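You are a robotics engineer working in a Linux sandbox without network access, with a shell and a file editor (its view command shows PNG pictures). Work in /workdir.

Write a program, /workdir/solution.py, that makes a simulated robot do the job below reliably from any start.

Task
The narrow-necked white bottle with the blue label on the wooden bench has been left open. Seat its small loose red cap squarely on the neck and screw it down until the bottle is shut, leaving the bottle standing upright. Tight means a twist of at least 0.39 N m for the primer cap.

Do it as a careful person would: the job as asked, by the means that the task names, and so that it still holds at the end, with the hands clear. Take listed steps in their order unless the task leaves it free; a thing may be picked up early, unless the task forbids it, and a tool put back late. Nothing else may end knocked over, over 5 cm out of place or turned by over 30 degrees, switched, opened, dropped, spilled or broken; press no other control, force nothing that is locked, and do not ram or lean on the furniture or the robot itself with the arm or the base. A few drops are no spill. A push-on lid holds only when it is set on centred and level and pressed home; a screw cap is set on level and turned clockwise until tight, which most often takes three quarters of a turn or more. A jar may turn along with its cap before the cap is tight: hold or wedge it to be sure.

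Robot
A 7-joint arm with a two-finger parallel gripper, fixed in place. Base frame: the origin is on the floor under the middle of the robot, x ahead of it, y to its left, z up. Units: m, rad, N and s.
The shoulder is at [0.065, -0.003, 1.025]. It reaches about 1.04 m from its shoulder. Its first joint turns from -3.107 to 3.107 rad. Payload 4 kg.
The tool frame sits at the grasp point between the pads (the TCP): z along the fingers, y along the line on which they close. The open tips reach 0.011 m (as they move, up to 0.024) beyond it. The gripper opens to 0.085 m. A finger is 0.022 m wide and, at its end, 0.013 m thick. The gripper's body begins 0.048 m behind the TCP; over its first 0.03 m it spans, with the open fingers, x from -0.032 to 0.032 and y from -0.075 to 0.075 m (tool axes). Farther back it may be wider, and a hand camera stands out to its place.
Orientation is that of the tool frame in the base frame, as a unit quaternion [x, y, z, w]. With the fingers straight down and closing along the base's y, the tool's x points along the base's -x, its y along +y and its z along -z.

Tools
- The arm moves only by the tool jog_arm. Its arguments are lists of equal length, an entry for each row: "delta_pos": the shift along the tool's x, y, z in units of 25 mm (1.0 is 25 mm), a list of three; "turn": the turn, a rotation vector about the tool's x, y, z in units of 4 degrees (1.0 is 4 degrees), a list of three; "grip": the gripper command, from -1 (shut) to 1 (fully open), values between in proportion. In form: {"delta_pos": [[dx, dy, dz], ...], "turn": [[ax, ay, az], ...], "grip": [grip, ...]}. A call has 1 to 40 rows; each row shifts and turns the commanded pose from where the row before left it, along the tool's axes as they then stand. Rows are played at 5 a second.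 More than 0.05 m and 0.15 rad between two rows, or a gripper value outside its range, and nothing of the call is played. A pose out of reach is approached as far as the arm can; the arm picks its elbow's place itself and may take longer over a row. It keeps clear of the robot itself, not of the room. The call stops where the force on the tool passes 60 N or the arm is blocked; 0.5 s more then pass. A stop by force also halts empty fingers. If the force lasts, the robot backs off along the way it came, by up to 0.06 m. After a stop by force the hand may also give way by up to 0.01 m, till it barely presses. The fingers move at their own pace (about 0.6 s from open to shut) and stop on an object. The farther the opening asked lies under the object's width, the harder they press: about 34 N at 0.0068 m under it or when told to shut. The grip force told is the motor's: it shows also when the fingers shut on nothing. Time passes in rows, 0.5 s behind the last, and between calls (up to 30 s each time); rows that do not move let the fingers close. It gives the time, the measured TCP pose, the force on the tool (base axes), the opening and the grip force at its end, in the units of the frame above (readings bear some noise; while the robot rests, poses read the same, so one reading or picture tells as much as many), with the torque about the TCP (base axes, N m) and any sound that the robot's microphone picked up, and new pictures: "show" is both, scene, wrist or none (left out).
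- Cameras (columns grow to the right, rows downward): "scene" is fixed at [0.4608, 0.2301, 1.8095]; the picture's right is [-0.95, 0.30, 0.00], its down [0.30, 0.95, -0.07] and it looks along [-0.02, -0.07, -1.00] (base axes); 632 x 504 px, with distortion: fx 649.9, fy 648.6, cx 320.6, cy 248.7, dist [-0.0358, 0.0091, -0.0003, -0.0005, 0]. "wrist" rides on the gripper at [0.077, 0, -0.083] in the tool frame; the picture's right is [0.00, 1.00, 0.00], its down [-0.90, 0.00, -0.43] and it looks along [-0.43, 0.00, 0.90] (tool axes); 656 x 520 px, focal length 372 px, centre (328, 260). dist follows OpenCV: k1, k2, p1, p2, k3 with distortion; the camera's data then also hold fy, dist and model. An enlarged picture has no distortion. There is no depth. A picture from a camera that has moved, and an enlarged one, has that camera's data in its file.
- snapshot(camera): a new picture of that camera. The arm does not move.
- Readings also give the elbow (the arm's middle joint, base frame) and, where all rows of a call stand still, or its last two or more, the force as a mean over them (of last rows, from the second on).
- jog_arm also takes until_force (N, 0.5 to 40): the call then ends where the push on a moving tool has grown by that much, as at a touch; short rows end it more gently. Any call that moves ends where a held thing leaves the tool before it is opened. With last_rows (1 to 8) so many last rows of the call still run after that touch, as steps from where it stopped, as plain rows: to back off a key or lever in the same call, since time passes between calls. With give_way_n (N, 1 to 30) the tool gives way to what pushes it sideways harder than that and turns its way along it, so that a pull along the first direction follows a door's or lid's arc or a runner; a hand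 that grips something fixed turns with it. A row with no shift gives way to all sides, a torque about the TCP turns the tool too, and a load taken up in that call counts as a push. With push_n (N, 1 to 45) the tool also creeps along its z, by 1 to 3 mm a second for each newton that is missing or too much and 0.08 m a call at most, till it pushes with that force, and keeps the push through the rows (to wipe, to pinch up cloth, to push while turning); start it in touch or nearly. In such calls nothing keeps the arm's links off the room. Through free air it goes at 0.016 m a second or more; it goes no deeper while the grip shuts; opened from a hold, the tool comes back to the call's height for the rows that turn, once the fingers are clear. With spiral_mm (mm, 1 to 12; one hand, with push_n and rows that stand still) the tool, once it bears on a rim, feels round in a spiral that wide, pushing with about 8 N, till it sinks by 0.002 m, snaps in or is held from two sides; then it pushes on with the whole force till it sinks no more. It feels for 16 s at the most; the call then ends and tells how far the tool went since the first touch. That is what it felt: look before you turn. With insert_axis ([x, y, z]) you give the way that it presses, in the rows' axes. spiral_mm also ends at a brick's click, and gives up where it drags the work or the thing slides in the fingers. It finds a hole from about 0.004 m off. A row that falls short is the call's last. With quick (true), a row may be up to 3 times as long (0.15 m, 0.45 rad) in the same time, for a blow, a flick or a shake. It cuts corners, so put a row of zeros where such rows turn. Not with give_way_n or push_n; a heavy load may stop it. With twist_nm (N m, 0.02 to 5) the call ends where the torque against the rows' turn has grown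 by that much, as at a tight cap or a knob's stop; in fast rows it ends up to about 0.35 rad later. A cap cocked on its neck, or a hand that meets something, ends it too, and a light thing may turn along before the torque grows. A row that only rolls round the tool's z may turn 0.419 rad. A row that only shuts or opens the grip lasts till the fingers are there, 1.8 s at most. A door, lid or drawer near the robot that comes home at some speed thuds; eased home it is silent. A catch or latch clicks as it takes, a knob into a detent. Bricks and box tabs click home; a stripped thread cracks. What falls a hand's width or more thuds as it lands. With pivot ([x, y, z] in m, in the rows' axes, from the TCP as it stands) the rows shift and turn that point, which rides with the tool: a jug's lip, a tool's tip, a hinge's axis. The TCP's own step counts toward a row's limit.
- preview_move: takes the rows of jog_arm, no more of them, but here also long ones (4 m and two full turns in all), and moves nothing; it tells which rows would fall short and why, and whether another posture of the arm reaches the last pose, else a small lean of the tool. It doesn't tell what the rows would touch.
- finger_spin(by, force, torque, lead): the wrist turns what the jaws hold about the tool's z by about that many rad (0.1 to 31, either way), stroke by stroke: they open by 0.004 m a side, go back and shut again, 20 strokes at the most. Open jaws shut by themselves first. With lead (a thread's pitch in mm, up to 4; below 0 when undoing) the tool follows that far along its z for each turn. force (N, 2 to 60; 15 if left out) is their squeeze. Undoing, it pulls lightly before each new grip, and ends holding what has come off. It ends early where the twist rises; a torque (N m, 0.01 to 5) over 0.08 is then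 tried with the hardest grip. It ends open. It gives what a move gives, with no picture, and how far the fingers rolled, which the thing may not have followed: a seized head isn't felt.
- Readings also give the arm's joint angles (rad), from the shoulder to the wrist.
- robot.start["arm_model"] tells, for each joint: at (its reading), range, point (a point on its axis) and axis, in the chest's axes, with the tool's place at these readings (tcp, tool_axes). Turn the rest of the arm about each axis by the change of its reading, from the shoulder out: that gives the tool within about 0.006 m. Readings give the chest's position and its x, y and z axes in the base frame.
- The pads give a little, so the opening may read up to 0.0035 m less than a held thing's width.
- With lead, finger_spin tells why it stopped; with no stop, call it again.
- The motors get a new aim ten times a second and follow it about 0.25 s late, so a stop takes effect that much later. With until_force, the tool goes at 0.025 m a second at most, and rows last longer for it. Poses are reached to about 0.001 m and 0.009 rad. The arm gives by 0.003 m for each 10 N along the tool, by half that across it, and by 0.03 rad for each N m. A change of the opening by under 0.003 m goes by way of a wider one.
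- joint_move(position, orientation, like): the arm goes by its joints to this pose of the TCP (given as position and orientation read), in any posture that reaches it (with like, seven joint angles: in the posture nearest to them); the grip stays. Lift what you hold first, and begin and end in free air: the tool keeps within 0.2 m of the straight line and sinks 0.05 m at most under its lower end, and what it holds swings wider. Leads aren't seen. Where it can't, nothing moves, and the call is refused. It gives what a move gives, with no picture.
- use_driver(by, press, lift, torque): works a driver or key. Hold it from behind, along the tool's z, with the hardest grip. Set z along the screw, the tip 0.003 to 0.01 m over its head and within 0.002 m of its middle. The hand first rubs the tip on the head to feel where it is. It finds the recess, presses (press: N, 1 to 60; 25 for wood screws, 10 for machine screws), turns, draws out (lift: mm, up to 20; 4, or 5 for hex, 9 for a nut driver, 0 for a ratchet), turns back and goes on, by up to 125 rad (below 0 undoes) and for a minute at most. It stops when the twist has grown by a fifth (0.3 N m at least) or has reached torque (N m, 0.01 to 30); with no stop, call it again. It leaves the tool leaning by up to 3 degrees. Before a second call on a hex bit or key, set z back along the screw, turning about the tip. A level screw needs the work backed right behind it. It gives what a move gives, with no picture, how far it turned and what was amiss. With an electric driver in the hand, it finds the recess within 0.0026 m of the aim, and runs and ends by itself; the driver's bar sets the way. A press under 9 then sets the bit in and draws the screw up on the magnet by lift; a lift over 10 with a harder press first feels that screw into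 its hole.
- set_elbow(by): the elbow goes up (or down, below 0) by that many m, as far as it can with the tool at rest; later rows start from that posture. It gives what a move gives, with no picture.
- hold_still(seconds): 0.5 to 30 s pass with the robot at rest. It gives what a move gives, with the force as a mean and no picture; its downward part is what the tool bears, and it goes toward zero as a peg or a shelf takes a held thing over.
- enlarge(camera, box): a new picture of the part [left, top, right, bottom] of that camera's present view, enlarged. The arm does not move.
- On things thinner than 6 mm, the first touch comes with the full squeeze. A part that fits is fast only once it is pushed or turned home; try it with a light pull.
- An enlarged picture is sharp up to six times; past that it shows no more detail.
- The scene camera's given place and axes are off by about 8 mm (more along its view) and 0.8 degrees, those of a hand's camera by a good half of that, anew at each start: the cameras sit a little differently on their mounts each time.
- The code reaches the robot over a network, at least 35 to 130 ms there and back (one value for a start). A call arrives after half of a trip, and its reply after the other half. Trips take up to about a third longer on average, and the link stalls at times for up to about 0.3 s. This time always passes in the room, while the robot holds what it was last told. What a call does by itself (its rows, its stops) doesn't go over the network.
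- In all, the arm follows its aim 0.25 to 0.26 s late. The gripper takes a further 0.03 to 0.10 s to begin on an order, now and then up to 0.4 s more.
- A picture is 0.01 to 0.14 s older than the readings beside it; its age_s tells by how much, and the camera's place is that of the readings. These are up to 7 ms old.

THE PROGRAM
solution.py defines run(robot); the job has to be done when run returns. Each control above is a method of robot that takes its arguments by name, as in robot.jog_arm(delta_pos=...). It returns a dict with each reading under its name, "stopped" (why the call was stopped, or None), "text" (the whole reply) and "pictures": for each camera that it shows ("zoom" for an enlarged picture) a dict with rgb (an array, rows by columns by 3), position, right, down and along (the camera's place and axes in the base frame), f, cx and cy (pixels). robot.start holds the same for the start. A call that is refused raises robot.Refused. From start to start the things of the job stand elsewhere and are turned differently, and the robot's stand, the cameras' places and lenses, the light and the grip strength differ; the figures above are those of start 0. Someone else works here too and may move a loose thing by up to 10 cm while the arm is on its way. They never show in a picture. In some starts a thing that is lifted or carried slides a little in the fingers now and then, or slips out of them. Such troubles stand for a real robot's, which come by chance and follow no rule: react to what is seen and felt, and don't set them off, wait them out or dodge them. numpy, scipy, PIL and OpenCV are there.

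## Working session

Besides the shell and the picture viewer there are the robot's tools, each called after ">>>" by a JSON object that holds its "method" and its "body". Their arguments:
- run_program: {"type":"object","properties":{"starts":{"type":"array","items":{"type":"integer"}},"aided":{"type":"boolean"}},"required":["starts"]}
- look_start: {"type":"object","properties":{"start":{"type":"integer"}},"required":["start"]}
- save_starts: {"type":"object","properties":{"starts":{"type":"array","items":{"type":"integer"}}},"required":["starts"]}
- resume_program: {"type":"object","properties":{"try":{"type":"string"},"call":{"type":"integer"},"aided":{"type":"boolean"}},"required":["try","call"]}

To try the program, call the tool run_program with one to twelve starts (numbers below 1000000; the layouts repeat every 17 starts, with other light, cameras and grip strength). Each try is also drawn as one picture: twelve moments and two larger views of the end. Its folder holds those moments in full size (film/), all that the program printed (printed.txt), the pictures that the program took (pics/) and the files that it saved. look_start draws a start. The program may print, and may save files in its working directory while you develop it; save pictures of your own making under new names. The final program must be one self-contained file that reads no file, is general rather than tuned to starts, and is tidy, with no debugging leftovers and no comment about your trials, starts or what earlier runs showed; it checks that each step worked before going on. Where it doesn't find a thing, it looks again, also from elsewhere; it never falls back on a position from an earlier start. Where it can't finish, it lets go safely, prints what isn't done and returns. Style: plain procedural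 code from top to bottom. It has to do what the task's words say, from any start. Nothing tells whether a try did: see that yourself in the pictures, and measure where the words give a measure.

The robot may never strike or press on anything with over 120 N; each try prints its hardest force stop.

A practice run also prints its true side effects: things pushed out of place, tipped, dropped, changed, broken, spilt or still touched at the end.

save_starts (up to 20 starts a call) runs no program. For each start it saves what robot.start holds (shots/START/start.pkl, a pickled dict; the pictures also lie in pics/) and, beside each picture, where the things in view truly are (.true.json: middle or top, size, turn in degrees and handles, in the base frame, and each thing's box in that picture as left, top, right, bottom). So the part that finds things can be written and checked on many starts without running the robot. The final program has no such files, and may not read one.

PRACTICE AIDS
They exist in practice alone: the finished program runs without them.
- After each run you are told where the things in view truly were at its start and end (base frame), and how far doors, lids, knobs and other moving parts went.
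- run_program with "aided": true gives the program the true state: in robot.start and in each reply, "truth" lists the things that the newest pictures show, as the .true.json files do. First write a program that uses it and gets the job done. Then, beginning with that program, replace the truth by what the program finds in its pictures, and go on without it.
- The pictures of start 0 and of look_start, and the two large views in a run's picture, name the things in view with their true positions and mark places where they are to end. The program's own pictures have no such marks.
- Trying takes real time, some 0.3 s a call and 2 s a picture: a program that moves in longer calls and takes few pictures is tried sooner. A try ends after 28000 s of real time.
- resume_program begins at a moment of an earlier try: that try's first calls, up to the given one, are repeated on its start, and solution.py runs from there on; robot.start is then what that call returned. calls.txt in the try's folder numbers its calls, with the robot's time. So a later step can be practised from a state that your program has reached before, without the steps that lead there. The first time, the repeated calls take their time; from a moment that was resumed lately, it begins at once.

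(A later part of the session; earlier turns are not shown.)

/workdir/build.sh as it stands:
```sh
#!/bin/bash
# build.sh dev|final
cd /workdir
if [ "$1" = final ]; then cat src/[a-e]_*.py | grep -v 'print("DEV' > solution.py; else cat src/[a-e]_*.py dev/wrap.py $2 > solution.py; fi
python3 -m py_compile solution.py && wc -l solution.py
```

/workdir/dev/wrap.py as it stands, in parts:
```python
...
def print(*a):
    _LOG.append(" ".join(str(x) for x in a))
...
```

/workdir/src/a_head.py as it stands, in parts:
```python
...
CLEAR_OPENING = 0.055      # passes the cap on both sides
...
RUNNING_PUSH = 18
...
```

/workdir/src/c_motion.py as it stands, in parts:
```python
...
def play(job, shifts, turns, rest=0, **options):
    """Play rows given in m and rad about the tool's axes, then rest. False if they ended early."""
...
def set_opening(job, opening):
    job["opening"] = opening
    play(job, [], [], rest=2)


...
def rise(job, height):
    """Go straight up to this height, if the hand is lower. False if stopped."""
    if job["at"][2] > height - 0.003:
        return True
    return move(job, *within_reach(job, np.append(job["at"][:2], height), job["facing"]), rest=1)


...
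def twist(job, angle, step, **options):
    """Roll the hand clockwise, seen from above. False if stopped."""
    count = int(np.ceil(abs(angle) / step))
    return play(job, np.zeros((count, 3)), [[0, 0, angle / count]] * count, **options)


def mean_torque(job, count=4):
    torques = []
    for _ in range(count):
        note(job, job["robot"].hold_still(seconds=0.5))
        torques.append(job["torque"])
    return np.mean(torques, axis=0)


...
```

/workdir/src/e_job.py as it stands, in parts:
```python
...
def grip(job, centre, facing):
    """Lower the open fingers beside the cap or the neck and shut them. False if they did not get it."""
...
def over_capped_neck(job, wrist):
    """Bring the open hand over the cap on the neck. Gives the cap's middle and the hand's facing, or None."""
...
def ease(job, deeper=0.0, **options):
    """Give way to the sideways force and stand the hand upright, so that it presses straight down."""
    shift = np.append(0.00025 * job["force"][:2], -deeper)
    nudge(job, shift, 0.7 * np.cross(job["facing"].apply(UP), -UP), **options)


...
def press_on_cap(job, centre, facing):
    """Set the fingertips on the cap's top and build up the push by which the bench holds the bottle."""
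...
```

```bash
cd /workdir && cat src/e_job.py; cat dev/wrap.py; cat dev/lg.sh
```

```text
# ---------------------------------------------------------------- fetching the cap

def clearance(job, point, facing):
    """Gap between the bottle and the hand in this pose."""
    heights = np.linspace(0, BOTTLE_HEIGHT, 29)
    radii = np.where(heights < BOTTLE_HEIGHT - 0.02, BOTTLE_RADIUS, CAP_RADIUS)
    spine = facing.inv().apply(job["mouth"] - (BOTTLE_HEIGHT - heights)[:, None] * UP - point)
    outside = np.maximum(np.maximum(HAND_BOXES[:, :1] - spine, spine - HAND_BOXES[:, 1:]), 0)
    return (np.linalg.norm(outside, axis=-1) - radii).min()


def grasp_point(centre, facing):
    """Where the TCP goes to grip a cap at centre, with the fingers' lowest corner just over its foot."""
    down = facing.inv().apply(-UP)
    point = centre - facing.apply([0.007 * down[0], 0, GRIP_DEPTH])
    lowest = point[2] - TIP_REACH * down[2] - FINGER_WIDTH / 2 * abs(down[0])
    return point + max(0, centre[2] - CAP_HEIGHT / 2 + 0.0015 - lowest) * UP


def grasp_facing(job, centre, axis, pitches):
    """How to turn the hand at the cap: within reach, clear of the bottle, as upright as can be,
    and with its bulk toward the robot. A lying cap is taken with its top toward the camera."""
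    def merit(facing):
        point = grasp_point(centre, facing)
        gap = clearance(job, point, facing)
        bulk = point + facing.apply([0.03, 0, -0.15]) - job["shoulder"]
        reach = stretch(job, point, facing)
        return (min(gap, 0.015) + 0.2 * min(gap, 0.03) - 0.1 * np.linalg.norm(bulk[:2])
                - 0.04 * np.linalg.norm(lean_of(facing)) - 5 * max(0, reach - FULL_REACH)
                - 0.5 * max(0, LEAST_REACH - reach))

    yaws = [yaw_for(job, centre, wrist) for wrist in np.linspace(-2.6, 2.6, 53)]
    if abs(axis[2]) < 0.5:
        yaws = [yaw_for(job, centre, wrist) for wrist in np.linspace(-2.8, 2.8, 113)]
        yaws = [min(yaws, key=lambda yaw: np.cos(yaw) * axis[0] + np.sin(yaw) * axis[1])]
    return max((facing_down(yaw, pitch) for yaw in yaws for pitch in pitches), key=merit)


def grip(job, centre, facing):
    """Lower the open fingers beside the cap or the neck and shut them. False if they did not get it."""
    point = grasp_point(centre, facing)
    if not move(job, point + 0.002 * UP, facing, step=0.004, until_force=5):
        return False
    settle(job, point, facing)
    set_opening(job, 0)
    if 2 * MOUTH_RADIUS < job["reading"]["width"] < 2 * CAP_RADIUS + 0.004:
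        down = facing.inv().apply(-UP)
        job["gripped"] = np.append(facing.inv().apply(centre - point), np.arcsin(down[0]))
        return True
    set_opening(job, CLEAR_OPENING)
    return False


def pick_cap(job, centre, axis):
    """Take the cap from the bench, looking again on the way. Gives its axis, or None if it got away."""
    for _ in range(3):
        facing = grasp_facing(job, centre, axis, [LOWEST_PITCH] if axis[2] < -0.5 else GRASP_PITCHES)
        travel(job, np.append(centre[:2], job["mouth"][2] + 0.08), facing_down(yaw_of(facing)))
        picture = snapshot(job)
        mouth = job["mouth"]
        mouth_in_view(job, picture)
        bottle_moved = np.linalg.norm(job["mouth"] - mouth) > 0.01
        cap = cap_in_view(job, picture, centre)
        if cap is None:
            return None
        cap_moved = np.linalg.norm(cap[0] - centre) > 0.01 or cap[1] @ axis < 0.9
        centre, axis = cap
        if not (bottle_moved or cap_moved):
            break
    else:
        return None

    job["opening"] = CLEAR_OPENING
    if np.linalg.norm(lean_of(facing)) > 0.1:
        travel(job, np.append(centre[:2], job["mouth"][2] + 0.08), facing)
    if not move(job, grasp_point(centre, facing) + 0.03 * UP, facing, until_force=4):
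        return None
    cap = see_loose_cap(job, centre)
    if cap is None or np.linalg.norm(cap[0] - centre) > 0.008 or abs(cap[1][2] - axis[2]) > 0.5:
        return None
    if job["free spot"] is None or np.linalg.norm((job["free spot"] - job["mouth"])[:2]) < 0.09:
        job["free spot"] = np.append(cap[0][:2], job["bench"] + CAP_HEIGHT / 2)
    return axis if grip(job, cap[0], facing) else None


def put_cap_down(job, pitch):
    """Set the held cap on the free spot of the bench, with the hand at this pitch, and let go."""
    facing = grasp_facing(job, job["free spot"], UP, [pitch])
    point = grasp_point(job["free spot"], facing)
    if (travel(job, np.append(point[:2], job["mouth"][2] + 0.08), facing)
            and move(job, point + 0.025 * UP, facing, until_force=4)):
        move(job, point - 0.002 * UP, facing, step=0.0015, until_force=2)
    set_opening(job, CLEAR_OPENING)


# ---------------------------------------------------------------- the bottle's place

def working_stretch(job, mouth):
    """How far the arm stretches with its fingertips on the cap, for a bottle with its mouth there."""
    return stretch(job, mouth + (CAP_HEIGHT - SEAT_DEPTH + TIP_REACH) * UP, facing_down(0))


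def bring_bottle_closer(job, cap):
    """Lift the bottle a little by its neck and set it down within the arm's reach, away from the cap."""
    over_mouth(job, 0.0)
    shifts = [length * way for length in np.arange(0.01, 0.2, 0.005) for way in spokes(36)]
    shifts = [shift for shift in shifts if working_stretch(job, job["mouth"] + shift) < FULL_REACH - 0.012]
    way = np.linspace(0.2, 1, 5)[:, None]
    shift = max(shifts, key=lambda shift: 3 * min(np.linalg.norm((job["mouth"] + way * shift - cap)[:, :2], axis=1).min(),
                                                  0.08) - np.linalg.norm(shift))
    neck = job["mouth"] - CAP_HEIGHT / 2 * UP
    _, facing = within_reach(job, neck, facing_down(bearing(job, neck) + np.pi), [0, 0, GRIP_DEPTH])
    job["opening"] = CLEAR_OPENING
    move(job, grasp_point(neck, facing) + 0.025 * UP, facing)
    if grip(job, neck, facing):
        point = job["at"]
        if move(job, point + 0.005 * UP, step=0.003) and move(job, point + shift + 0.005 * UP, step=0.005):
            move(job, point + shift - 0.002 * UP, step=0.001, until_force=3)
        job["mouth"] = job["mouth"] + np.append((job["at"] - point)[:2], 0)
        set_opening(job, CLEAR_OPENING)


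# ---------------------------------------------------------------- seating the cap

def lower_onto_neck(job, point, facing):
    """Feel the cap down over the neck; at point its edge is level with the mouth. False if it won't go."""
    if not move(job, point + 0.008 * UP, facing, step=0.004, until_force=3):
        return False
    settle(job, point + 0.006 * UP, facing)
    for _ in range(5):
        for _ in range(18):
            if not holding(job) or job["force"][2] > 1.5 or point[2] - job["at"][2] > SEAT_DEPTH + 0.004:
                break
            nudge(job, np.append(0.4 * (point - job["at"])[:2], -0.0013))
        depth = point[2] - job["at"][2]
        print("DEV lowered", round(depth * 1000, 1), job["force"], point.round(4))
        if not holding(job) or job["force"][2] <= 1.5 or depth < -0.003:
            return False
        if depth > SEAT_DEPTH - 0.004:
            return True
        # The cap bears on one side of the rim, and that is the way it has to go.
        torque = mean_torque(job)
        nudge(job, 0.005 * UP)
        side = np.cross(UP, torque - mean_torque(job))
        point = point + 0.0006 * side / max(np.linalg.norm(side), 0.02)
        settle(job, point + 0.003 * UP, facing)
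    return False


def seating_pose(job, middle, pitch):
    """The pose that holds the cap level with its edge at the mouth, with the least roll of the wrist."""
    edge = middle + Rotation.from_rotvec([0, pitch, 0]).apply([0, 0, CAP_HEIGHT / 2])
    for wrist in sorted(np.append(np.linspace(-2.6, 2.6, 27), job["wrist"]), key=lambda w: abs(w - job["wrist"])):
        facing = facing_down(yaw_for(job, job["mouth"], wrist), -pitch if abs(pitch) > 0.03 else 0)
        point = job["mouth"] - facing.apply(edge)
        if stretch(job, point, facing) < FULL_REACH:
            break
    return point, facing


def seat_cap(job):
    """Carry the held cap to the bottle and leave it on the neck. False if it is not there in the end."""
    wrist = np.clip(job["wrist"], -2.6, 2.6)
    for _ in range(4):
        over_mouth(job, wrist)
        if not holding(job) or working_stretch(job, job["mouth"]) > FULL_REACH:
            break
        held = see_held_cap(job)
        if held is None:
            wrist -= np.copysign(0.6, wrist)
            continue
        job["gripped"] = np.append(*held)
        if lower_onto_neck(job, *seating_pose(job, *held)):
            set_opening(job, CLEAR_OPENING)
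            return True
    if holding(job):
        put_cap_down(job, -job["gripped"][3])
        return False
    job["opening"] = CLEAR_OPENING
    return (np.linalg.norm((job["at"] - job["mouth"])[:2]) < 0.04
            and see_capped_neck(job, facing_down(yaw_of(job["facing"]))) is not None)


def put_cap_on(job):
    """Bring the cap from the bench to the neck. One that lies wrong is turned over, a quarter at a time."""
    for _ in range(12):
        centre, axis = find_cap(job, job["at"])
        if working_stretch(job, job["mouth"]) > FULL_REACH:
            bring_bottle_closer(job, centre)
            continue
        axis = pick_cap(job, centre, axis)
        if axis is None:
            continue
        if axis[2] < 0.5:
            put_cap_down(job, HIGHEST_PITCH)
        elif seat_cap(job):
            return
    raise RuntimeError("the cap could not be set on the bottle")


# ---------------------------------------------------------------- screwing it down

def over_capped_neck(job, wrist):
    """Bring the open hand over the cap on the neck. Gives the cap's middle and the hand's facing, or None."""
    for _ in range(3):
        facing = facing_down(yaw_for(job, job["mouth"], wrist))
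        centre = see_capped_neck(job, facing)
        if centre is not None:
            job["mouth"] = np.append(centre[:2], job["mouth"][2])
            return centre, facing
        rise(job, job["bench"] + LOOKOUT_HEIGHT)
        spots = spot_caps(snapshot(job), job["mount"], job["mouth"][2])
        spots = [spot for spot in spots if np.linalg.norm(spot - job["mouth"]) < 0.15]
        job["mouth"] = min(spots, key=lambda spot: np.linalg.norm(spot - job["mouth"]), default=job["mouth"])
    return None


def ease(job, deeper=0.0, **options):
    """Give way to the sideways force and stand the hand upright, so that it presses straight down."""
    shift = np.append(0.00025 * job["force"][:2], -deeper)
    nudge(job, shift, 0.7 * np.cross(job["facing"].apply(UP), -UP), **options)


def turn_until_snug(job):
    """Turn the gripped cap as far as the wrist goes. A light push keeps the bottle from turning along.
    Gives the angle turned and whether the cap got snug."""
    play(job, [], [], rest=6, push_n=RUNNING_PUSH)
    turned, snug = 0.0, False
    while not snug and job["wrist"] > -2.2 and turned < 2 * np.pi:
        ease(job, push_n=RUNNING_PUSH)
        before = yaw_of(job["facing"])
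        snug = not twist(job, 0.7, 0.12, push_n=RUNNING_PUSH, twist_nm=SNUG_TWIST)
        turned += wrapped(before - yaw_of(job["facing"]))
    if not snug:
        play(job, [], [], rest=5, push_n=1)
    return turned, snug


def take_cap_off(job, turned):
    """Turn the gripped cap back and lift it off. False, with the fingers open, if the bottle came along."""
    twist(job, -turned - 0.3, 0.12, push_n=8)
    play(job, [], [], rest=5, push_n=1)
    point = job["at"]
    move(job, point + 0.012 * UP, step=0.002, rest=8)
    if job["force"][2] > -1.1:
        return True
    move(job, point, step=0.002, until_force=3)
    set_opening(job, CLEAR_OPENING)
    return False


def run_down(job):
    """Screw the cap down until it is snug. False if it is no longer on the neck."""
    total = 0.0
    for _ in range(6):
        seen = over_capped_neck(job, 2.6)
        if seen is None:
            return False
        if not grip(job, *seen):
            continue
        turned, snug = turn_until_snug(job)
        total += turned
        print("DEV turned", round(np.degrees(turned)), snug)
        if snug and total < LEAST_TURN:
            # It binds too soon, so it sits cocked and has to be set on anew.
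            if take_cap_off(job, turned) and not seat_cap(job):
                return False
            total = 0.0
            continue
        set_opening(job, CLEAR_OPENING)
        if snug:
            return True
    raise RuntimeError("the cap does not run down its thread")


def press_on_cap(job, centre, facing):
    """Set the fingertips on the cap's top and build up the push by which the bench holds the bottle."""
    set_opening(job, PRESS_OPENING)
    point = centre + (CAP_HEIGHT / 2 + TIP_REACH + 0.004) * UP
    move(job, point, facing, step=0.01)
    settle(job, point, facing)
    play(job, [], [], rest=8, push_n=15)
    if abs(job["at"][2] - point[2] + 0.004) > 0.006 or job["force"][2] < 3:
        return False
    for push in (30, 30, 45, 45, 45):
        ease(job, rest=5, push_n=push)
    for _ in range(10):
        missing = FINAL_PUSH - job["force"][2]
        if abs(missing) < 1 and np.linalg.norm(job["force"][:2]) < 1 or missing > 20:
            break
        ease(job, deeper=0.00026 * missing)
    return job["force"][2] > FINAL_PUSH - 4


def tighten(job):
    """Twist the snug cap with the pressing fingertips until the wrist feels that it is tight."""
    for margin in TWIST_MARGINS:
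        seen = over_capped_neck(job, np.clip(job["wrist"], -1.5, 2.5))
        if seen is None:
            raise RuntimeError("the cap is not to be seen on the bottle")
        tight = (press_on_cap(job, *seen) and not twist(job, 0.26, 0.04, twist_nm=TIGHT_TWIST + margin)
                 and "torque" in str(job["reading"]["stopped"]))
        print("DEV tight", tight, margin, job["reading"]["wrist_torque"][2], job["reading"]["width"])
        rise(job, job["mouth"][2] + 0.075)
        set_opening(job, CLEAR_OPENING)
        if tight:
            return
    raise RuntimeError("the cap is on, but the twist that makes it tight was not reached")


# ---------------------------------------------------------------- the job

def close_bottle(job):
    raise_elbow(job)
    find_bottle(job)
    for _ in range(3):
        put_cap_on(job)
        if run_down(job):
            break
        over_mouth(job, np.clip(job["wrist"], -2.6, 2.6))
    else:
        raise RuntimeError("the cap does not stay on the neck")
    tighten(job)
    if over_capped_neck(job, job["wrist"]) is None:
        raise RuntimeError("the bottle is not to be seen standing with its cap on")


def run(robot):
    job = {"robot": robot, "mount": np.zeros(6), "bench": BENCH_GUESS, "opening": FULL_OPENING, "free spot": None}
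    joints = robot.start["arm_model"]["point"]
    job["shoulder"] = np.add(robot.start["chest position"], [joints[0][0], joints[0][1], joints[1][2]])
    note(job, robot.start)
    job["mouth"] = (spot_mouths(robot.start["pictures"]["wrist"], job["mount"], job["bench"]) + [job["at"]])[0]
    try:
        close_bottle(job)
        print("Done: the cap is on and tight.")
    except (RuntimeError, robot.Refused) as trouble:
        print(f"Not done: {trouble}.")
        if holding(job) and job["free spot"] is not None:
            put_cap_down(job, -job["gripped"][3])
    rise(job, job["bench"] + LOOKOUT_HEIGHT)


# ================= DEV LOGGING =================
import builtins as _bi, traceback as _tb
_run = run
_LOG = []
def print(*a):
    _LOG.append(" ".join(str(x) for x in a))
def _truth(r):
    T = {t["name"]: t for t in (r.get("truth") or [])}
    out = [(n[7:], T[n]["centre"], T[n]["yaw"], T[n]["tilt"]) for n in ("primer bottle", "primer cap") if n in T]
    return f" TRUE {out}" if out else ""
_EV = []
_CNT = {}
class _Spy:
    def __init__(self, robot):
        self._r = robot; self.start = robot.start; self.Refused = robot.Refused; self.n = 0; self.t = 0
    def __getattr__(self, name):
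        def call(**kw):
            try:
                r = getattr(self._r, name)(**kw); self.n += 1
            except self.Refused as e:
                _EV.append(f"{self.n}:REFUSED {e}"[:120]); print("REFUSED", name, e); raise
            st = [f.name for f in _tb.extract_stack()[:-1] if f.name in globals() and f.name not in ("run", "play", "close_bottle") and not f.name.startswith("_")]
            where = ">".join(st[-3:])
            opts = {k: v for k, v in kw.items() if k not in ("delta_pos", "turn", "grip", "camera", "box", "position", "orientation", "like")}
            if "position" in r and name != "snapshot":
                F = Rotation.from_quat(r["orientation"]); self.t = r["time"]
                print(f"{self.n} {where} {opts or ''} t={r['time']} p={r['position']} yaw={np.degrees(yaw_of(F)):.1f} lean={np.degrees(F.apply(UP)[:2]).round(1)} F={r.get('mean force', r['ft_force'])} T={r['wrist_torque']} w={r['width']} g={r['grasp_force']} J={np.round(r['joint angles'],2).tolist()}")
                std = ("time", "position", "orientation", "ft_force", "wrist_torque", "width", "grasp_force", "joint angles", "elbow", "chest", "joints allow", "mean force", "stops so far")
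                extra = [l for l in r["text"].split("\n") if not l.startswith(std)]
                if extra:
                    print("    !!", " | ".join(extra)[:300])
                    if "torque grew" not in extra[0]: _EV.append(f"{self.n}:{st[-2] if len(st) > 1 else ''}:" + " | ".join(extra).replace("out of reach, approached as far as the arm can", "OOR")[:70])
            else:
                print(f"{self.n} {where} {name}{_truth(r)}")
            return r
        return call
def _count(name):
    f = globals()[name]
    def _counted(*a, **k):
        _CNT[name] = _CNT.get(name, 0) + 1
        return f(*a, **k)
    globals()[name] = _counted
_cal = calibrate
def calibrate(job):
    ok = _cal(job)
    print("DEV calibrated", ok, job["mouth"].round(4), (job["mount"][:3] * 1000).round(1), np.degrees(job["mount"][3:]).round(2))
    return ok
_fm = fit_mount
def fit_mount(views, mouth):
    out = _fm(views, mouth)
    print("DEV mount", len(views), [len(v[1]) for v in views], out[1].round(4), "misfit", round(out[2] * 1000, 3))
    return out
_sm = see_mouth
def see_mouth(job, reach):
    out = _sm(job, reach)
    print("DEV mouth", None if out is None else job["mouth"].round(4))
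    return out
for _n in ("calibrate", "raise_elbow", "search_mouth", "find_cap", "pick_cap", "put_cap_down", "bring_bottle_closer", "see_held_cap", "lower_onto_neck", "turn_until_snug", "take_cap_off", "press_on_cap"):
    _count(_n)
def run(robot):
    print("start", _truth(robot.start))
    spy = _Spy(robot)
    try:
        _run(spy)
    finally:
        open("log.txt", "w").write("\n".join(_LOG) + "\n")
        once = ("calibrate", "raise_elbow", "search_mouth", "find_cap", "pick_cap", "see_held_cap", "lower_onto_neck", "turn_until_snug", "press_on_cap")
        _bi.print([l for l in _LOG if l.startswith(("Done", "Not done", "DEV turned", "DEV tight"))], "calls", spy.n, {k: v for k, v in _CNT.items() if v != 1 or k not in once}, _EV[:5])
#!/bin/bash
# lg.sh run from to : compact log
grep -v "DEV mount" /workdir/runs/$1/log.txt | awk -v a=$2 -v b=$3 '{ if ($1 ~ /^[0-9]+$/) n=$1; if (n>=a && n<=b) print }' | sed -E "s/ t=[0-9.]+//; s/ g=[0-9.]+//; s/TRUE//; s/'//g; s/, /,/g; s/out of reach,approached as far as the arm can/OOR/; s/; the commanded pose is now the measured one//" | cut -c1-${4:-230}
```

```bash
cd /workdir && ./build.sh dev
```

```text
1055 solution.py
```

>>> {"method": "run_program", "body": {"starts": [22,17,18,19,20,23,24,25,26,27,28,29], "aided": true}}

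```text
start 22: the program ran to its end; ended at 177 s after 115 calls; force stops 0; side effects: none; picture: runs/018_start22/film.png
truly, at the start (base frame, m): primer bottle middle [0.275, 0.335, 0.934], turned -136.0 degrees; right-foot shoe sole middle [0.165, 0.526, 0.86], turned -42.0 degrees; measuring beaker middle [0.419, 0.501, 0.897], turned -45.0 degrees
truly, at the end (base frame, m): primer bottle middle [0.276, 0.331, 0.934], turned -143.0 degrees; primer cap middle [0.276, 0.331, 1.014], turned 84.0 degrees; measuring beaker middle [0.419, 0.501, 0.897], turned -45.0 degrees; right-foot shoe sole middle [0.165, 0.526, 0.86], turned -42.0 degrees; cement pot middle [0.551, 0.453, 0.875], turned -45.0 degrees
truly, parts that move: bench scale tare button slides from 0 (shut) to 2 (open) mm: -0 at the start, -0 to -0 on the way, -0 at the end
['DEV turned 251 True', 'DEV tight True 0.05 0.0 0.0156', 'Done: the cap is on and tight.'] calls 115 {} []

start 17: the program ran to its end; ended at 168 s after 110 calls; force stops 0; side effects: none; picture: runs/018_start17/film.png
truly, at the start (base frame, m): primer bottle middle [0.512, 0.235, 0.934], turned 42.0 degrees; right-foot shoe sole middle [0.271, 0.561, 0.86], turned -42.0 degrees
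truly, at the end (base frame, m): primer bottle middle [0.514, 0.233, 0.934], turned 39.0 degrees; primer cap middle [0.514, 0.233, 1.014], turned 63.0 degrees; measuring beaker middle [0.53, 0.53, 0.897], turned -45.0 degrees; rubber stamp middle [0.728, 0.417, 0.889], turned -45.0 degrees; cement pot middle [0.658, 0.488, 0.875], turned -45.0 degrees; wiping rag middle [0.789, 0.178, 0.851]; roughed shoe middle [0.897, 0.355, 0.998], turned -135.0 degrees
['DEV turned 248 True', 'DEV tight True 0.05 0.04 0.0156', 'Done: the cap is on and tight.'] calls 110 {'raise_elbow': 2} []

start 18: the program ran to its end; ended at 189 s after 128 calls; force stops 0; side effects: none; picture: runs/018_start18/film.png
truly, at the start (base frame, m): primer bottle middle [0.46, 0.321, 0.934], turned -97.0 degrees
truly, at the end (base frame, m): primer bottle middle [0.459, 0.321, 0.934], turned -101.0 degrees; primer cap middle [0.459, 0.321, 1.014], turned 74.0 degrees; cement pot middle [0.622, 0.453, 0.875], turned -45.0 degrees; rubber stamp middle [0.693, 0.382, 0.889], turned -45.0 degrees; measuring beaker middle [0.405, 0.585, 0.897], turned -45.0 degrees; right-foot shoe sole middle [0.235, 0.526, 0.86], turned -42.0 degrees; roughed shoe middle [0.861, 0.32, 0.998], turned -135.0 degrees
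truly, parts that move: bench scale tare button slides from 0 (shut) to 2 (open) mm: -0 at the start, -0 to -0 on the way, -0 at the end; bench supply switch turns from 0 (shut) to 90 (open) degrees: 90 at the start, 90 to 90 on the way, 90 at the end
['DEV turned 248 True', 'DEV tight True 0.05 0.03 0.0156', 'Done: the cap is on and tight.'] calls 128 {} []

start 19: the program ran to its end; ended at 170 s after 113 calls; force stops 0; side effects: none; picture: runs/018_start19/film.png
truly, at the start (base frame, m): primer bottle middle [0.389, 0.398, 0.934], turned 52.0 degrees; right-foot shoe sole middle [0.2, 0.491, 0.86], turned -42.0 degrees; measuring beaker middle [0.436, 0.483, 0.897], turned -45.0 degrees
truly, at the end (base frame, m): primer bottle middle [0.389, 0.394, 0.934], turned 48.0 degrees; primer cap middle [0.389, 0.394, 1.014], turned 88.0 degrees; measuring beaker middle [0.436, 0.483, 0.897], turned -45.0 degrees; cement pot middle [0.587, 0.417, 0.875], turned -45.0 degrees; right-foot shoe sole middle [0.2, 0.491, 0.86], turned -42.0 degrees; bench scale tare button middle [0.473, 0.622, 0.869], slid to -0.0 (shut 0.0, open 0.002); rubber stamp middle [0.657, 0.347, 0.889], turned -45.0 degrees
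truly, parts that move: activator dial turns from 0 (shut) to 180 (open) degrees: 0 at the start, 0 to 0 on the way, 0 at the end; bench scale tare button slides from 0 (shut) to 2 (open) mm: -0 at the start, -0 to -0 on the way, -0 at the end
['DEV turned 248 True', 'DEV tight True 0.05 0.01 0.0155', 'Done: the cap is on and tight.'] calls 112 {} ['1:REFUSED it found no way there; nothing moved', '2::OOR: row 1']

start 20: the program ran to its end; ended at 174 s after 121 calls; force stops 0; side effects: none; picture: runs/018_start20/film.png
truly, at the start (base frame, m): primer bottle middle [0.479, 0.202, 0.934], turned 89.0 degrees; primer cap middle [0.622, 0.17, 0.858], turned -45.0 degrees; right-foot shoe sole middle [0.271, 0.491, 0.86], turned -42.0 degrees; measuring beaker middle [0.498, 0.54, 0.897], turned -45.0 degrees; cement pot middle [0.658, 0.417, 0.875], turned -45.0 degrees; rubber stamp middle [0.728, 0.346, 0.889], turned -45.0 degrees
truly, at the end (base frame, m): primer bottle middle [0.478, 0.199, 0.934], turned 81.0 degrees; primer cap middle [0.478, 0.199, 1.014], turned 94.0 degrees; rubber stamp middle [0.728, 0.346, 0.889], turned -45.0 degrees; cement pot middle [0.658, 0.417, 0.875], turned -45.0 degrees
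truly, parts that move: bench scale tare button slides from 0 (shut) to 2 (open) mm: -0 at the start, -0 to -0 on the way, -0 at the end
['DEV turned 252 True', 'DEV tight True 0.05 0.02 0.0046', 'Done: the cap is on and tight.'] calls 121 {'see_held_cap': 2} []

start 23: the program ran to its end; ended at 162 s after 111 calls; force stops 0; side effects: none; picture: runs/018_start23/film.png
truly, at the start (base frame, m): primer bottle middle [0.515, 0.298, 0.934], turned -45.0 degrees; primer cap middle [0.658, 0.205, 0.858], turned -45.0 degrees
truly, at the end (base frame, m): primer bottle middle [0.513, 0.299, 0.934], turned -49.0 degrees; primer cap middle [0.513, 0.299, 1.014], turned 80.0 degrees; cement pot middle [0.693, 0.453, 0.875], turned -45.0 degrees; rubber stamp middle [0.764, 0.382, 0.889], turned -45.0 degrees; measuring beaker middle [0.475, 0.586, 0.897], turned -45.0 degrees; right-foot shoe sole middle [0.306, 0.526, 0.86], turned -42.0 degrees
truly, parts that move: bench supply switch turns from 0 (shut) to 90 (open) degrees: 90 at the start, 90 to 90 on the way, 90 at the end
['DEV turned 249 True', 'DEV tight True 0.05 0.06 0.0151', 'Done: the cap is on and tight.'] calls 111 {'raise_elbow': 2} []

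start 24: the program ran to its end; ended at 215 s after 150 calls; force stops 0; side effects: none; picture: runs/018_start24/film.png
truly, at the start (base frame, m): primer bottle middle [0.375, 0.297, 0.934], turned 97.0 degrees; right-foot shoe sole middle [0.2, 0.561, 0.86], turned -42.0 degrees
truly, at the end (base frame, m): primer bottle middle [0.375, 0.297, 0.934], turned 84.0 degrees; primer cap middle [0.375, 0.297, 1.014], turned 62.0 degrees; measuring beaker middle [0.384, 0.606, 0.897], turned -45.0 degrees; cement pot middle [0.587, 0.488, 0.875], turned -45.0 degrees; rubber stamp middle [0.658, 0.417, 0.889], turned -45.0 degrees
truly, parts that move: bench scale tare button slides from 0 (shut) to 2 (open) mm: -0 at the start, -0 to -0 on the way, -0 at the end
['DEV turned 252 True', 'DEV tight False 0.05 0.4 0.018', 'DEV tight True 0.05 0.03 0.015', 'Done: the cap is on and tight.'] calls 150 {'raise_elbow': 2, 'press_on_cap': 2} ['119:rise:stopped in row 3: the held thing left the tool; the commanded pose is ']

start 25: the program ran to its end; ended at 198 s after 140 calls; force stops 1, the hardest at 60 N; side effects: none; picture: runs/018_start25/film.png
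truly, at the start (base frame, m): primer bottle middle [0.55, 0.238, 0.934], turned 70.0 degrees; measuring beaker middle [0.399, 0.442, 0.897], turned -45.0 degrees; primer cap middle [0.587, 0.135, 0.858], turned -45.0 degrees; cement pot middle [0.622, 0.382, 0.875], turned -45.0 degrees; right-foot shoe sole middle [0.235, 0.455, 0.86], turned -42.0 degrees; rubber stamp middle [0.693, 0.311, 0.889], turned -45.0 degrees
truly, at the end (base frame, m): primer bottle middle [0.551, 0.237, 0.934], turned 63.0 degrees; primer cap middle [0.551, 0.237, 1.014], turned 64.0 degrees; rubber stamp middle [0.693, 0.311, 0.889], turned -45.0 degrees; cement pot middle [0.622, 0.382, 0.875], turned -45.0 degrees; roughed shoe middle [0.861, 0.249, 0.998], turned -135.0 degrees; measuring beaker middle [0.399, 0.442, 0.897], turned -45.0 degrees; wiping rag middle [0.754, 0.072, 0.851]
truly, parts that move: bench scale tare button slides from 0 (shut) to 2 (open) mm: -0 at the start, -0 to -0 on the way, -0 at the end; bench supply switch turns from 0 (shut) to 90 (open) degrees: 90 at the start, 90 to 90 on the way, 90 at the end
['DEV turned 247 True', 'DEV tight False 0.05 0.36 0.0177', 'DEV tight True 0.05 0.02 0.0159', 'Done: the cap is on and tight.'] calls 140 {'press_on_cap': 2} ['98:ease:stopped in row 6: the force on the tool passed its limit at 60 N (the ', '109:rise:stopped in row 3: the held thing left the tool; the commanded pose is ']

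start 26: the program ran to its end; ended at 211 s after 137 calls; force stops 0; side effects: none; picture: runs/018_start26/film.png
truly, at the start (base frame, m): primer bottle middle [0.522, 0.338, 0.934], turned -144.0 degrees; primer cap middle [0.622, 0.17, 0.858], turned -45.0 degrees
truly, at the end (base frame, m): primer bottle middle [0.523, 0.336, 0.934], turned -154.0 degrees; primer cap middle [0.523, 0.336, 1.014], turned 69.0 degrees; cement pot middle [0.657, 0.417, 0.875], turned -45.0 degrees; rubber stamp middle [0.728, 0.347, 0.889], turned -45.0 degrees; roughed shoe middle [0.897, 0.285, 0.998], turned -135.0 degrees; bench scale tare button middle [0.544, 0.622, 0.869], slid to -0.0 (shut 0.0, open 0.002); measuring beaker middle [0.378, 0.612, 0.897], turned -45.0 degrees; right-foot shoe sole middle [0.271, 0.491, 0.86], turned -42.0 degrees; jar lid middle [0.806, 0.566, 0.924], turned -45.0 degrees
truly, parts that move: bench scale tare button slides from 0 (shut) to 2 (open) mm: -0 at the start, -0 to -0 on the way, -0 at the end
['DEV turned 253 True', 'DEV tight True 0.05 -0.01 0.0165', 'Done: the cap is on and tight.'] calls 137 {} []

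start 27: the program ran to its end; ended at 170 s after 115 calls; force stops 0; side effects: none; picture: runs/018_start27/film.png
truly, at the start (base frame, m): primer bottle middle [0.465, 0.219, 0.934], turned -84.0 degrees; primer cap middle [0.551, 0.17, 0.858], turned -45.0 degrees; wiping rag middle [0.718, 0.107, 0.851]; rubber stamp middle [0.657, 0.347, 0.889], turned -45.0 degrees; cement pot middle [0.587, 0.417, 0.875], turned -45.0 degrees; roughed shoe middle [0.826, 0.285, 0.998], turned -135.0 degrees
truly, at the end (base frame, m): primer bottle middle [0.465, 0.218, 0.934], turned -88.0 degrees; primer cap middle [0.465, 0.218, 1.014], turned 61.0 degrees; rubber stamp middle [0.657, 0.347, 0.889], turned -45.0 degrees; cement pot middle [0.587, 0.417, 0.875], turned -45.0 degrees; roughed shoe middle [0.826, 0.285, 0.998], turned -135.0 degrees; wiping rag middle [0.718, 0.107, 0.851]; measuring beaker middle [0.439, 0.552, 0.897], turned -45.0 degrees
truly, parts that move: bench scale tare button slides from 0 (shut) to 2 (open) mm: -0 at the start, -0 to -0 on the way, -0 at the end
['DEV turned 249 True', 'DEV tight True 0.05 0.01 0.0156', 'Done: the cap is on and tight.'] calls 115 {} []

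start 28: the program ran to its end; ended at 217 s after 139 calls; force stops 1, the hardest at 60 N; side effects: none; picture: runs/018_start28/film.png
truly, at the start (base frame, m): primer bottle middle [0.408, 0.26, 0.934], turned 38.0 degrees; primer cap middle [0.587, 0.205, 0.858], turned -45.0 degrees; wiping rag middle [0.754, 0.143, 0.851]
truly, at the end (base frame, m): primer bottle middle [0.41, 0.26, 0.934], turned 36.0 degrees; primer cap middle [0.41, 0.26, 1.014], turned 72.0 degrees; cement pot middle [0.622, 0.453, 0.875], turned -45.0 degrees; rubber stamp middle [0.693, 0.382, 0.889], turned -45.0 degrees
truly, parts that move: bench scale tare button slides from 0 (shut) to 2 (open) mm: -0 at the start, -0 to -0 on the way, -0 at the end
['DEV turned 247 True', 'DEV tight False 0.05 -0.05 0.0168', 'DEV tight True 0.05 -0.01 0.0158', 'Done: the cap is on and tight.'] calls 139 {'press_on_cap': 2} ['104:ease:stopped in row 1: the force on the tool passed its limit at 60 N (the ']

start 29: the program ran to its end; ended at 210 s after 135 calls; force stops 0; side effects: none; picture: runs/018_start29/film.png
truly, at the start (base frame, m): primer bottle middle [0.335, 0.369, 0.934], turned -120.0 degrees; primer cap middle [0.516, 0.205, 0.858], turned -45.0 degrees; cement pot middle [0.552, 0.453, 0.875], turned -45.0 degrees; rubber stamp middle [0.622, 0.382, 0.889], turned -45.0 degrees; measuring beaker middle [0.391, 0.575, 0.897], turned -45.0 degrees; right-foot shoe sole middle [0.165, 0.526, 0.86], turned -42.0 degrees; wiping rag middle [0.683, 0.142, 0.851]; roughed shoe middle [0.791, 0.32, 0.998], turned -135.0 degrees
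truly, at the end (base frame, m): primer bottle middle [0.335, 0.369, 0.934], turned -125.0 degrees; primer cap middle [0.335, 0.369, 1.014], turned 104.0 degrees; measuring beaker middle [0.391, 0.575, 0.897], turned -45.0 degrees; cement pot middle [0.552, 0.453, 0.875], turned -45.0 degrees; right-foot shoe sole middle [0.165, 0.526, 0.86], turned -42.0 degrees; rubber stamp middle [0.622, 0.382, 0.889], turned -45.0 degrees; bench scale tare button middle [0.438, 0.657, 0.869], slid to -0.0 (shut 0.0, open 0.002)
truly, parts that move: activator dial turns from 0 (shut) to 180 (open) degrees: 0 at the start, 0 to 0 on the way, 0 at the end; bench scale tare button slides from 0 (shut) to 2 (open) mm: -0 at the start, -0 to -0 on the way, -0 at the end; bench supply switch turns from 0 (shut) to 90 (open) degrees: 90 at the start, 90 to 90 on the way, 90 at the end
['DEV turned 249 True', 'DEV tight True 0.05 0.02 0.0273', 'Done: the cap is on and tight.'] calls 135 {'find_cap': 2, 'pick_cap': 2} ['36:travel:heard: thud | stopped in row 8: the held thing left the tool; the comm']
```

```bash
cd /workdir && dev/lg.sh 018_start20 95 121 260; echo; dev/lg.sh 018_start29 112 135 260
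```

```text
95 tighten>press_on_cap>move  p=[0.4778,0.199,1.0497] yaw=119.5 lean=[0.2 0. ] F=[0.02,0.17,-0.04] T=[-0.01,-0.01,-0.02] w=0.0165 J=[0.92,0.42,0.74,1.4,-0.28,1.42,-1.24]
96 press_on_cap>settle>nudge  p=[0.4778,0.1989,1.0489] yaw=119.5 lean=[0. 0.] F=[0.43,-0.36,0.15] T=[0.01,0.0,0.0] w=0.0165 J=[0.92,0.42,0.74,1.4,-0.28,1.42,-1.24]
97 press_on_cap>settle>nudge  p=[0.4773,0.1999,1.0478] yaw=119.5 lean=[0.2 0. ] F=[0.18,0.04,-0.32] T=[-0.06,-0.01,0.03] w=0.0165 J=[0.92,0.42,0.74,1.41,-0.28,1.42,-1.24]
98 press_on_cap>settle>nudge  p=[0.4785,0.1997,1.0489] yaw=119.5 lean=[0. 0.] F=[-0.34,0.29,-0.04] T=[-0.03,0.0,-0.01] w=0.0165 J=[0.92,0.43,0.74,1.4,-0.28,1.42,-1.24]
99 press_on_cap>settle>nudge  p=[0.4777,0.1992,1.0488] yaw=119.5 lean=[0.2 0. ] F=[-0.17,0.48,-0.04] T=[0.02,0.01,0.0] w=0.0165 J=[0.92,0.42,0.74,1.4,-0.28,1.42,-1.24]
100 tighten>press_on_cap {push_n: 15} p=[0.4783,0.1992,1.0456] yaw=119.5 lean=[0.3 0.3] F=[-1.27,-0.81,13.12] T=[-0.06,0.09,-0.01] w=0.0165 J=[0.92,0.42,0.73,1.41,-0.28,1.4,-1.24]
101 press_on_cap>ease>nudge {push_n: 30} p=[0.4781,0.1987,1.0449] yaw=119.5 lean=[ 0.1 -0.1] F=[-3.92,-1.35,29.37] T=[-0.08,0.3,0.02] w=0.0177 J=[0.91,0.43,0.73,1.41,-0.28,1.41,-1.24]
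102 press_on_cap>ease>nudge {push_n: 30} p=[0.4775,0.1987,1.0446] yaw=119.5 lean=[ 0.3 -0. ] F=[-4.12,-1.68,29.52] T=[-0.05,0.25,0.02] w=0.0177 J=[0.92,0.42,0.73,1.42,-0.28,1.4,-1.24]
103 press_on_cap>ease>nudge {push_n: 45} p=[0.4769,0.1974,1.0446] yaw=119.5 lean=[0.3 0.5] F=[-5.63,-1.86,44.09] T=[-0.11,0.22,-0.02] w=0.0185 J=[0.91,0.42,0.73,1.42,-0.28,1.4,-1.23]
104 press_on_cap>ease>nudge {push_n: 45} p=[0.476,0.1973,1.0441] yaw=119.5 lean=[0.3 0.2] F=[-3.87,-1.51,45.13] T=[-0.03,0.14,-0.01] w=0.0185 J=[0.91,0.42,0.73,1.43,-0.28,1.4,-1.24]
105 press_on_cap>ease>nudge {push_n: 45} p=[0.4758,0.1973,1.0441] yaw=119.6 lean=[0.3 0.1] F=[-2.77,-0.51,45.1] T=[-0.02,0.12,-0.03] w=0.0185 J=[0.92,0.42,0.73,1.42,-0.28,1.4,-1.24]
106 press_on_cap>ease>nudge  p=[0.4761,0.1973,1.044] yaw=119.6 lean=[0.1 0.1] F=[-2.09,-0.86,48.85] T=[-0.01,0.1,-0.02] w=0.0188 J=[0.91,0.42,0.73,1.42,-0.28,1.4,-1.24]
107 press_on_cap>ease>nudge  p=[0.4759,0.197,1.0439] yaw=119.6 lean=[0.3 0.2] F=[-2.03,0.59,52.6] T=[0.02,0.09,0.01] w=0.0192 J=[0.91,0.42,0.73,1.43,-0.28,1.4,-1.24]
108 press_on_cap>ease>nudge  p=[0.4757,0.1971,1.0439] yaw=119.6 lean=[0.4 0.2] F=[-1.26,-0.19,52.36] T=[0.03,0.05,0.03] w=0.0192 J=[0.91,0.42,0.73,1.43,-0.28,1.4,-1.24]
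109 press_on_cap>ease>nudge  p=[0.4757,0.197,1.0439] yaw=119.6 lean=[0.1 0.2] F=[-0.13,0.53,53.63] T=[0.02,0.03,0.03] w=0.0192 J=[0.91,0.42,0.72,1.42,-0.28,1.4,-1.24]
110 press_on_cap>ease>nudge  p=[0.4755,0.1971,1.0438] yaw=119.6 lean=[0.2 0. ] F=[0.58,0.22,53.67] T=[-0.03,-0.03,-0.02] w=0.0192 J=[0.91,0.42,0.72,1.42,-0.28,1.4,-1.24]
111 press_on_cap>ease>nudge  p=[0.4759,0.1972,1.0438] yaw=119.6 lean=[-0.1  0.1] F=[-1.17,-0.25,53.44] T=[0.0,0.04,-0.02] w=0.0192 J=[0.91,0.42,0.72,1.42,-0.28,1.4,-1.24]
112 press_on_cap>ease>nudge  p=[0.4756,0.1974,1.0438] yaw=119.6 lean=[ 0.1 -0.3] F=[0.33,-0.13,53.28] T=[0.04,0.01,-0.02] w=0.0192 J=[0.92,0.42,0.73,1.42,-0.27,1.4,-1.24]
113 press_on_cap>ease>nudge  p=[0.4757,0.1971,1.0438] yaw=119.7 lean=[ 0.3 -0. ] F=[-0.54,0.47,55.34] T=[0.04,0.07,-0.02] w=0.0198 J=[0.91,0.42,0.72,1.42,-0.28,1.4,-1.24]
114 tighten>twist {twist_nm: 0.44} p=[0.4766,0.1977,1.0463] yaw=109.0 lean=[0.1 0.2] F=[-1.1,-0.9,6.4] T=[-0.03,0.04,0.02] w=0.0046 J=[0.93,0.42,0.76,1.42,-0.3,1.41,-1.41]
    !! stopped in row 6: the torque grew by the amount asked
DEV tight True 0.05 0.02 0.0046
115 tighten>rise>move  p=[0.4766,0.1977,1.0892] yaw=108.9 lean=[-0.2 -0. ] F=[0.3,0.0,0.1] T=[-0.01,0.04,0.02] w=0.0157 J=[0.92,0.41,0.76,1.29,-0.28,1.55,-1.43]
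116 tighten>set_opening  p=[0.4766,0.1977,1.0892] yaw=108.9 lean=[-0.2 -0. ] F=[-0.22,0.36,-0.07] T=[0.02,0.0,0.0] w=0.0556 J=[0.92,0.41,0.76,1.29,-0.28,1.55,-1.43]
117 see_capped_neck>travel>move  p=[0.4635,0.2424,1.0789] yaw=108.8 lean=[0.1 0.2] F=[-0.04,0.26,-0.13] T=[0.03,0.01,-0.03] w=0.0556 J=[1.0,0.43,0.74,1.3,-0.29,1.52,-1.53]
118 over_capped_neck>see_capped_neck>close_up enlarge  [(bottle,[0.478,0.199,0.934],81.0,0),(cap,[0.478,0.199,1.014],94.0,0)]
119 see_capped_neck>travel>move  p=[0.4779,0.1993,1.0771] yaw=109.0 lean=[-0.2 -0. ] F=[0.12,-0.06,0.14] T=[0.06,-0.01,0.03] w=0.0556 J=[0.91,0.42,0.74,1.32,-0.28,1.51,-1.43]
120 over_capped_neck>see_capped_neck>close_up enlarge  [(bottle,[0.478,0.199,0.934],81.0,0),(cap,[0.478,0.199,1.014],94.0,0)]
DEV capped [0.4785 0.1995 1.0132] over mouth [ 0.97  0.2  -4.19] 0.09
Done: the cap is on and tight.
121 rise>move  p=[0.4775,0.1991,1.1903] yaw=109.0 lean=[-0.2 -0. ] F=[0.2,0.4,0.4] T=[0.03,0.0,0.0] w=0.0556 J=[0.83,0.44,0.77,0.92,-0.31,1.89,-1.45]

112 press_on_cap>settle>nudge  p=[0.3334,0.3675,1.0505] yaw=147.2 lean=[-0.  -0.1] F=[0.23,-0.08,0.15] T=[0.02,-0.02,0.03] w=0.0164 J=[1.34,0.39,0.62,1.41,-0.23,1.41,-1.29]
113 press_on_cap>settle>nudge  p=[0.3343,0.3687,1.0495] yaw=147.2 lean=[-0.  -0.1] F=[-0.06,-0.27,-0.16] T=[0.0,-0.01,-0.02] w=0.0164 J=[1.34,0.4,0.62,1.41,-0.23,1.41,-1.29]
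114 press_on_cap>settle>nudge  p=[0.3342,0.3687,1.0496] yaw=147.2 lean=[-0.  -0.1] F=[0.11,-0.06,-0.27] T=[-0.02,-0.02,0.04] w=0.0164 J=[1.34,0.4,0.62,1.41,-0.23,1.41,-1.29]
115 press_on_cap>settle>nudge  p=[0.3334,0.3676,1.0494] yaw=147.2 lean=[-0.  -0.1] F=[0.05,-0.05,-0.22] T=[0.0,0.03,-0.02] w=0.0164 J=[1.34,0.39,0.62,1.41,-0.23,1.41,-1.29]
116 press_on_cap>settle>nudge  p=[0.3335,0.3676,1.0494] yaw=147.2 lean=[-0.  -0.1] F=[0.2,-0.31,-0.11] T=[-0.03,0.0,-0.01] w=0.0164 J=[1.34,0.39,0.62,1.41,-0.23,1.41,-1.29]
117 tighten>press_on_cap {push_n: 15} p=[0.334,0.3683,1.0455] yaw=147.2 lean=[0.1 0.4] F=[-1.47,-1.11,12.79] T=[-0.05,0.1,-0.02] w=0.0164 J=[1.34,0.39,0.62,1.43,-0.23,1.39,-1.29]
118 press_on_cap>ease>nudge {push_n: 30} p=[0.3338,0.3674,1.0448] yaw=147.2 lean=[0.1 0.4] F=[-2.61,-3.34,29.33] T=[-0.2,0.13,0.02] w=0.0175 J=[1.34,0.39,0.62,1.43,-0.23,1.38,-1.29]
119 press_on_cap>ease>nudge {push_n: 30} p=[0.3329,0.3665,1.0447] yaw=147.4 lean=[-0.1  0.1] F=[-3.0,-3.65,30.06] T=[-0.18,0.13,-0.02] w=0.0175 J=[1.34,0.39,0.61,1.43,-0.23,1.39,-1.29]
120 press_on_cap>ease>nudge {push_n: 45} p=[0.3325,0.3661,1.0444] yaw=147.3 lean=[0.3 0.5] F=[-4.61,-5.3,44.43] T=[-0.21,0.18,0.02] w=0.0175 J=[1.34,0.39,0.61,1.44,-0.22,1.38,-1.29]
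121 press_on_cap>ease>nudge {push_n: 45} p=[0.3322,0.3658,1.0442] yaw=147.4 lean=[0.2 0.2] F=[-2.91,-3.42,44.7] T=[-0.14,0.12,0.01] w=0.0172 J=[1.34,0.39,0.61,1.44,-0.22,1.38,-1.29]
122 press_on_cap>ease>nudge {push_n: 45} p=[0.3319,0.3654,1.0441] yaw=147.4 lean=[0.3 0.4] F=[-2.08,-2.2,45.32] T=[-0.07,0.02,0.0] w=0.0177 J=[1.34,0.38,0.61,1.44,-0.22,1.37,-1.29]
123 press_on_cap>ease>nudge  p=[0.3319,0.3653,1.044] yaw=147.4 lean=[0.4 0.5] F=[-1.94,-2.0,46.86] T=[-0.03,0.08,0.01] w=0.0177 J=[1.34,0.38,0.61,1.45,-0.22,1.37,-1.29]
124 press_on_cap>ease>nudge  p=[0.3319,0.3655,1.044] yaw=147.4 lean=[ 0.2 -0.1] F=[-0.76,-1.4,49.99] T=[0.0,0.01,0.01] w=0.0182 J=[1.34,0.39,0.61,1.44,-0.22,1.38,-1.29]
125 press_on_cap>ease>nudge  p=[0.332,0.3655,1.0439] yaw=147.4 lean=[0.  0.1] F=[-0.77,-1.74,53.78] T=[-0.04,0.0,0.0] w=0.0183 J=[1.34,0.39,0.61,1.44,-0.22,1.38,-1.29]
126 press_on_cap>ease>nudge  p=[0.3321,0.3653,1.0439] yaw=147.4 lean=[0.1 0.2] F=[-1.06,-0.55,53.54] T=[-0.04,0.03,-0.01] w=0.0183 J=[1.33,0.39,0.61,1.44,-0.22,1.38,-1.29]
127 press_on_cap>ease>nudge  p=[0.3319,0.3651,1.044] yaw=147.4 lean=[0.1 0.4] F=[-0.21,-0.31,55.49] T=[-0.01,-0.03,-0.02] w=0.0183 J=[1.34,0.39,0.61,1.44,-0.22,1.38,-1.29]
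128 tighten>twist {twist_nm: 0.44} p=[0.332,0.3657,1.0453] yaw=137.2 lean=[-0.2  0.4] F=[0.3,-1.2,4.5] T=[0.06,-0.03,0.02] w=0.0273 J=[1.35,0.39,0.64,1.44,-0.24,1.39,-1.45]
    !! stopped in row 6: the torque grew by the amount asked
DEV tight True 0.05 0.02 0.0273
129 tighten>rise>move  p=[0.3331,0.3658,1.0904] yaw=137.2 lean=[0.  0.1] F=[0.0,-0.1,0.0] T=[0.02,0.01,-0.01] w=0.0158 J=[1.34,0.38,0.64,1.31,-0.22,1.52,-1.47]
130 tighten>set_opening  p=[0.333,0.3659,1.0904] yaw=137.2 lean=[0.  0.1] F=[-0.01,-0.12,-0.02] T=[0.0,-0.01,0.0] w=0.0554 J=[1.34,0.38,0.64,1.31,-0.22,1.53,-1.47]
131 see_capped_neck>travel>move  p=[0.3002,0.3988,1.0782] yaw=137.2 lean=[0.  0.1] F=[-0.24,0.22,-0.05] T=[-0.02,0.01,-0.02] w=0.0554 J=[1.42,0.4,0.61,1.31,-0.23,1.5,-1.57]
132 over_capped_neck>see_capped_neck>close_up enlarge  [(bottle,[0.335,0.369,0.934],-125.0,0),(cap,[0.335,0.369,1.014],104.0,0)]
133 see_capped_neck>travel>move  p=[0.3335,0.3703,1.0789] yaw=137.2 lean=[0.  0.1] F=[0.36,-0.34,-0.08] T=[-0.05,0.0,-0.01] w=0.0554 J=[1.34,0.39,0.62,1.33,-0.22,1.49,-1.48]
134 over_capped_neck>see_capped_neck>close_up enlarge  [(bottle,[0.335,0.369,0.934],-125.0,0),(cap,[0.335,0.369,1.014],104.0,0)]
DEV capped [0.3346 0.369  1.0146] over mouth [ 0.82  0.68 -3.14] 0.12
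Done: the cap is on and tight.
135 rise>move  p=[0.3345,0.3685,1.1899] yaw=137.1 lean=[0.  0.1] F=[-0.2,-0.1,-0.4] T=[0.01,0.0,0.0] w=0.0554 J=[1.28,0.4,0.66,0.94,-0.26,1.86,-1.48]
```

```bash
cd /workdir && cat > dev/x_fric.py <<'EOF'

def run_down(job):
    seen = over_capped_neck(job, 2.6)
    grip(job, *seen)
    play(job, [], [], rest=6, push_n=RUNNING_PUSH)
    out = []
    for k in range(3):
        ease(job, push_n=RUNNING_PUSH)
        twist(job, 0.6, 0.12, push_n=RUNNING_PUSH)
        out.append(round(float(job["torque"][2]), 3))
    out.append(("mean", mean_torque(job, 6)[2].round(3)))
    _bi.print("running at 18 N", out)
    play(job, [], [], rest=5, push_n=1)
    set_opening(job, CLEAR_OPENING)
    seen = over_capped_neck(job, 2.0)
    ok = press_on_cap(job, *seen)
    base = mean_torque(job, 6)[2]
    out = []
    for k in range(6):
        r = twist(job, 0.12, 0.04)
        out.append((round(float(job["torque"][2]), 3), round(float(job["force"][2]))))
    _bi.print("running at 55 N", ok, base.round(3), out, mean_torque(job, 6)[2].round(3))
    for thr in (0.12, 0.09, 0.07, 0.05):
        twist(job, -0.04, 0.04)
        r = twist(job, 0.2, 0.04, twist_nm=thr)
        _bi.print(thr, "stopped" if not r else "ran", job["reading"]["stopped"], job["force"][2])
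        if not r: break
    rise(job, job["mouth"][2] + 0.075)
    set_opening(job, CLEAR_OPENING)
    over_capped_neck(job, job["wrist"])
    raise RuntimeError("experiment over")
EOF
./build.sh dev dev/x_fric.py
```

```text
1086 solution.py
```

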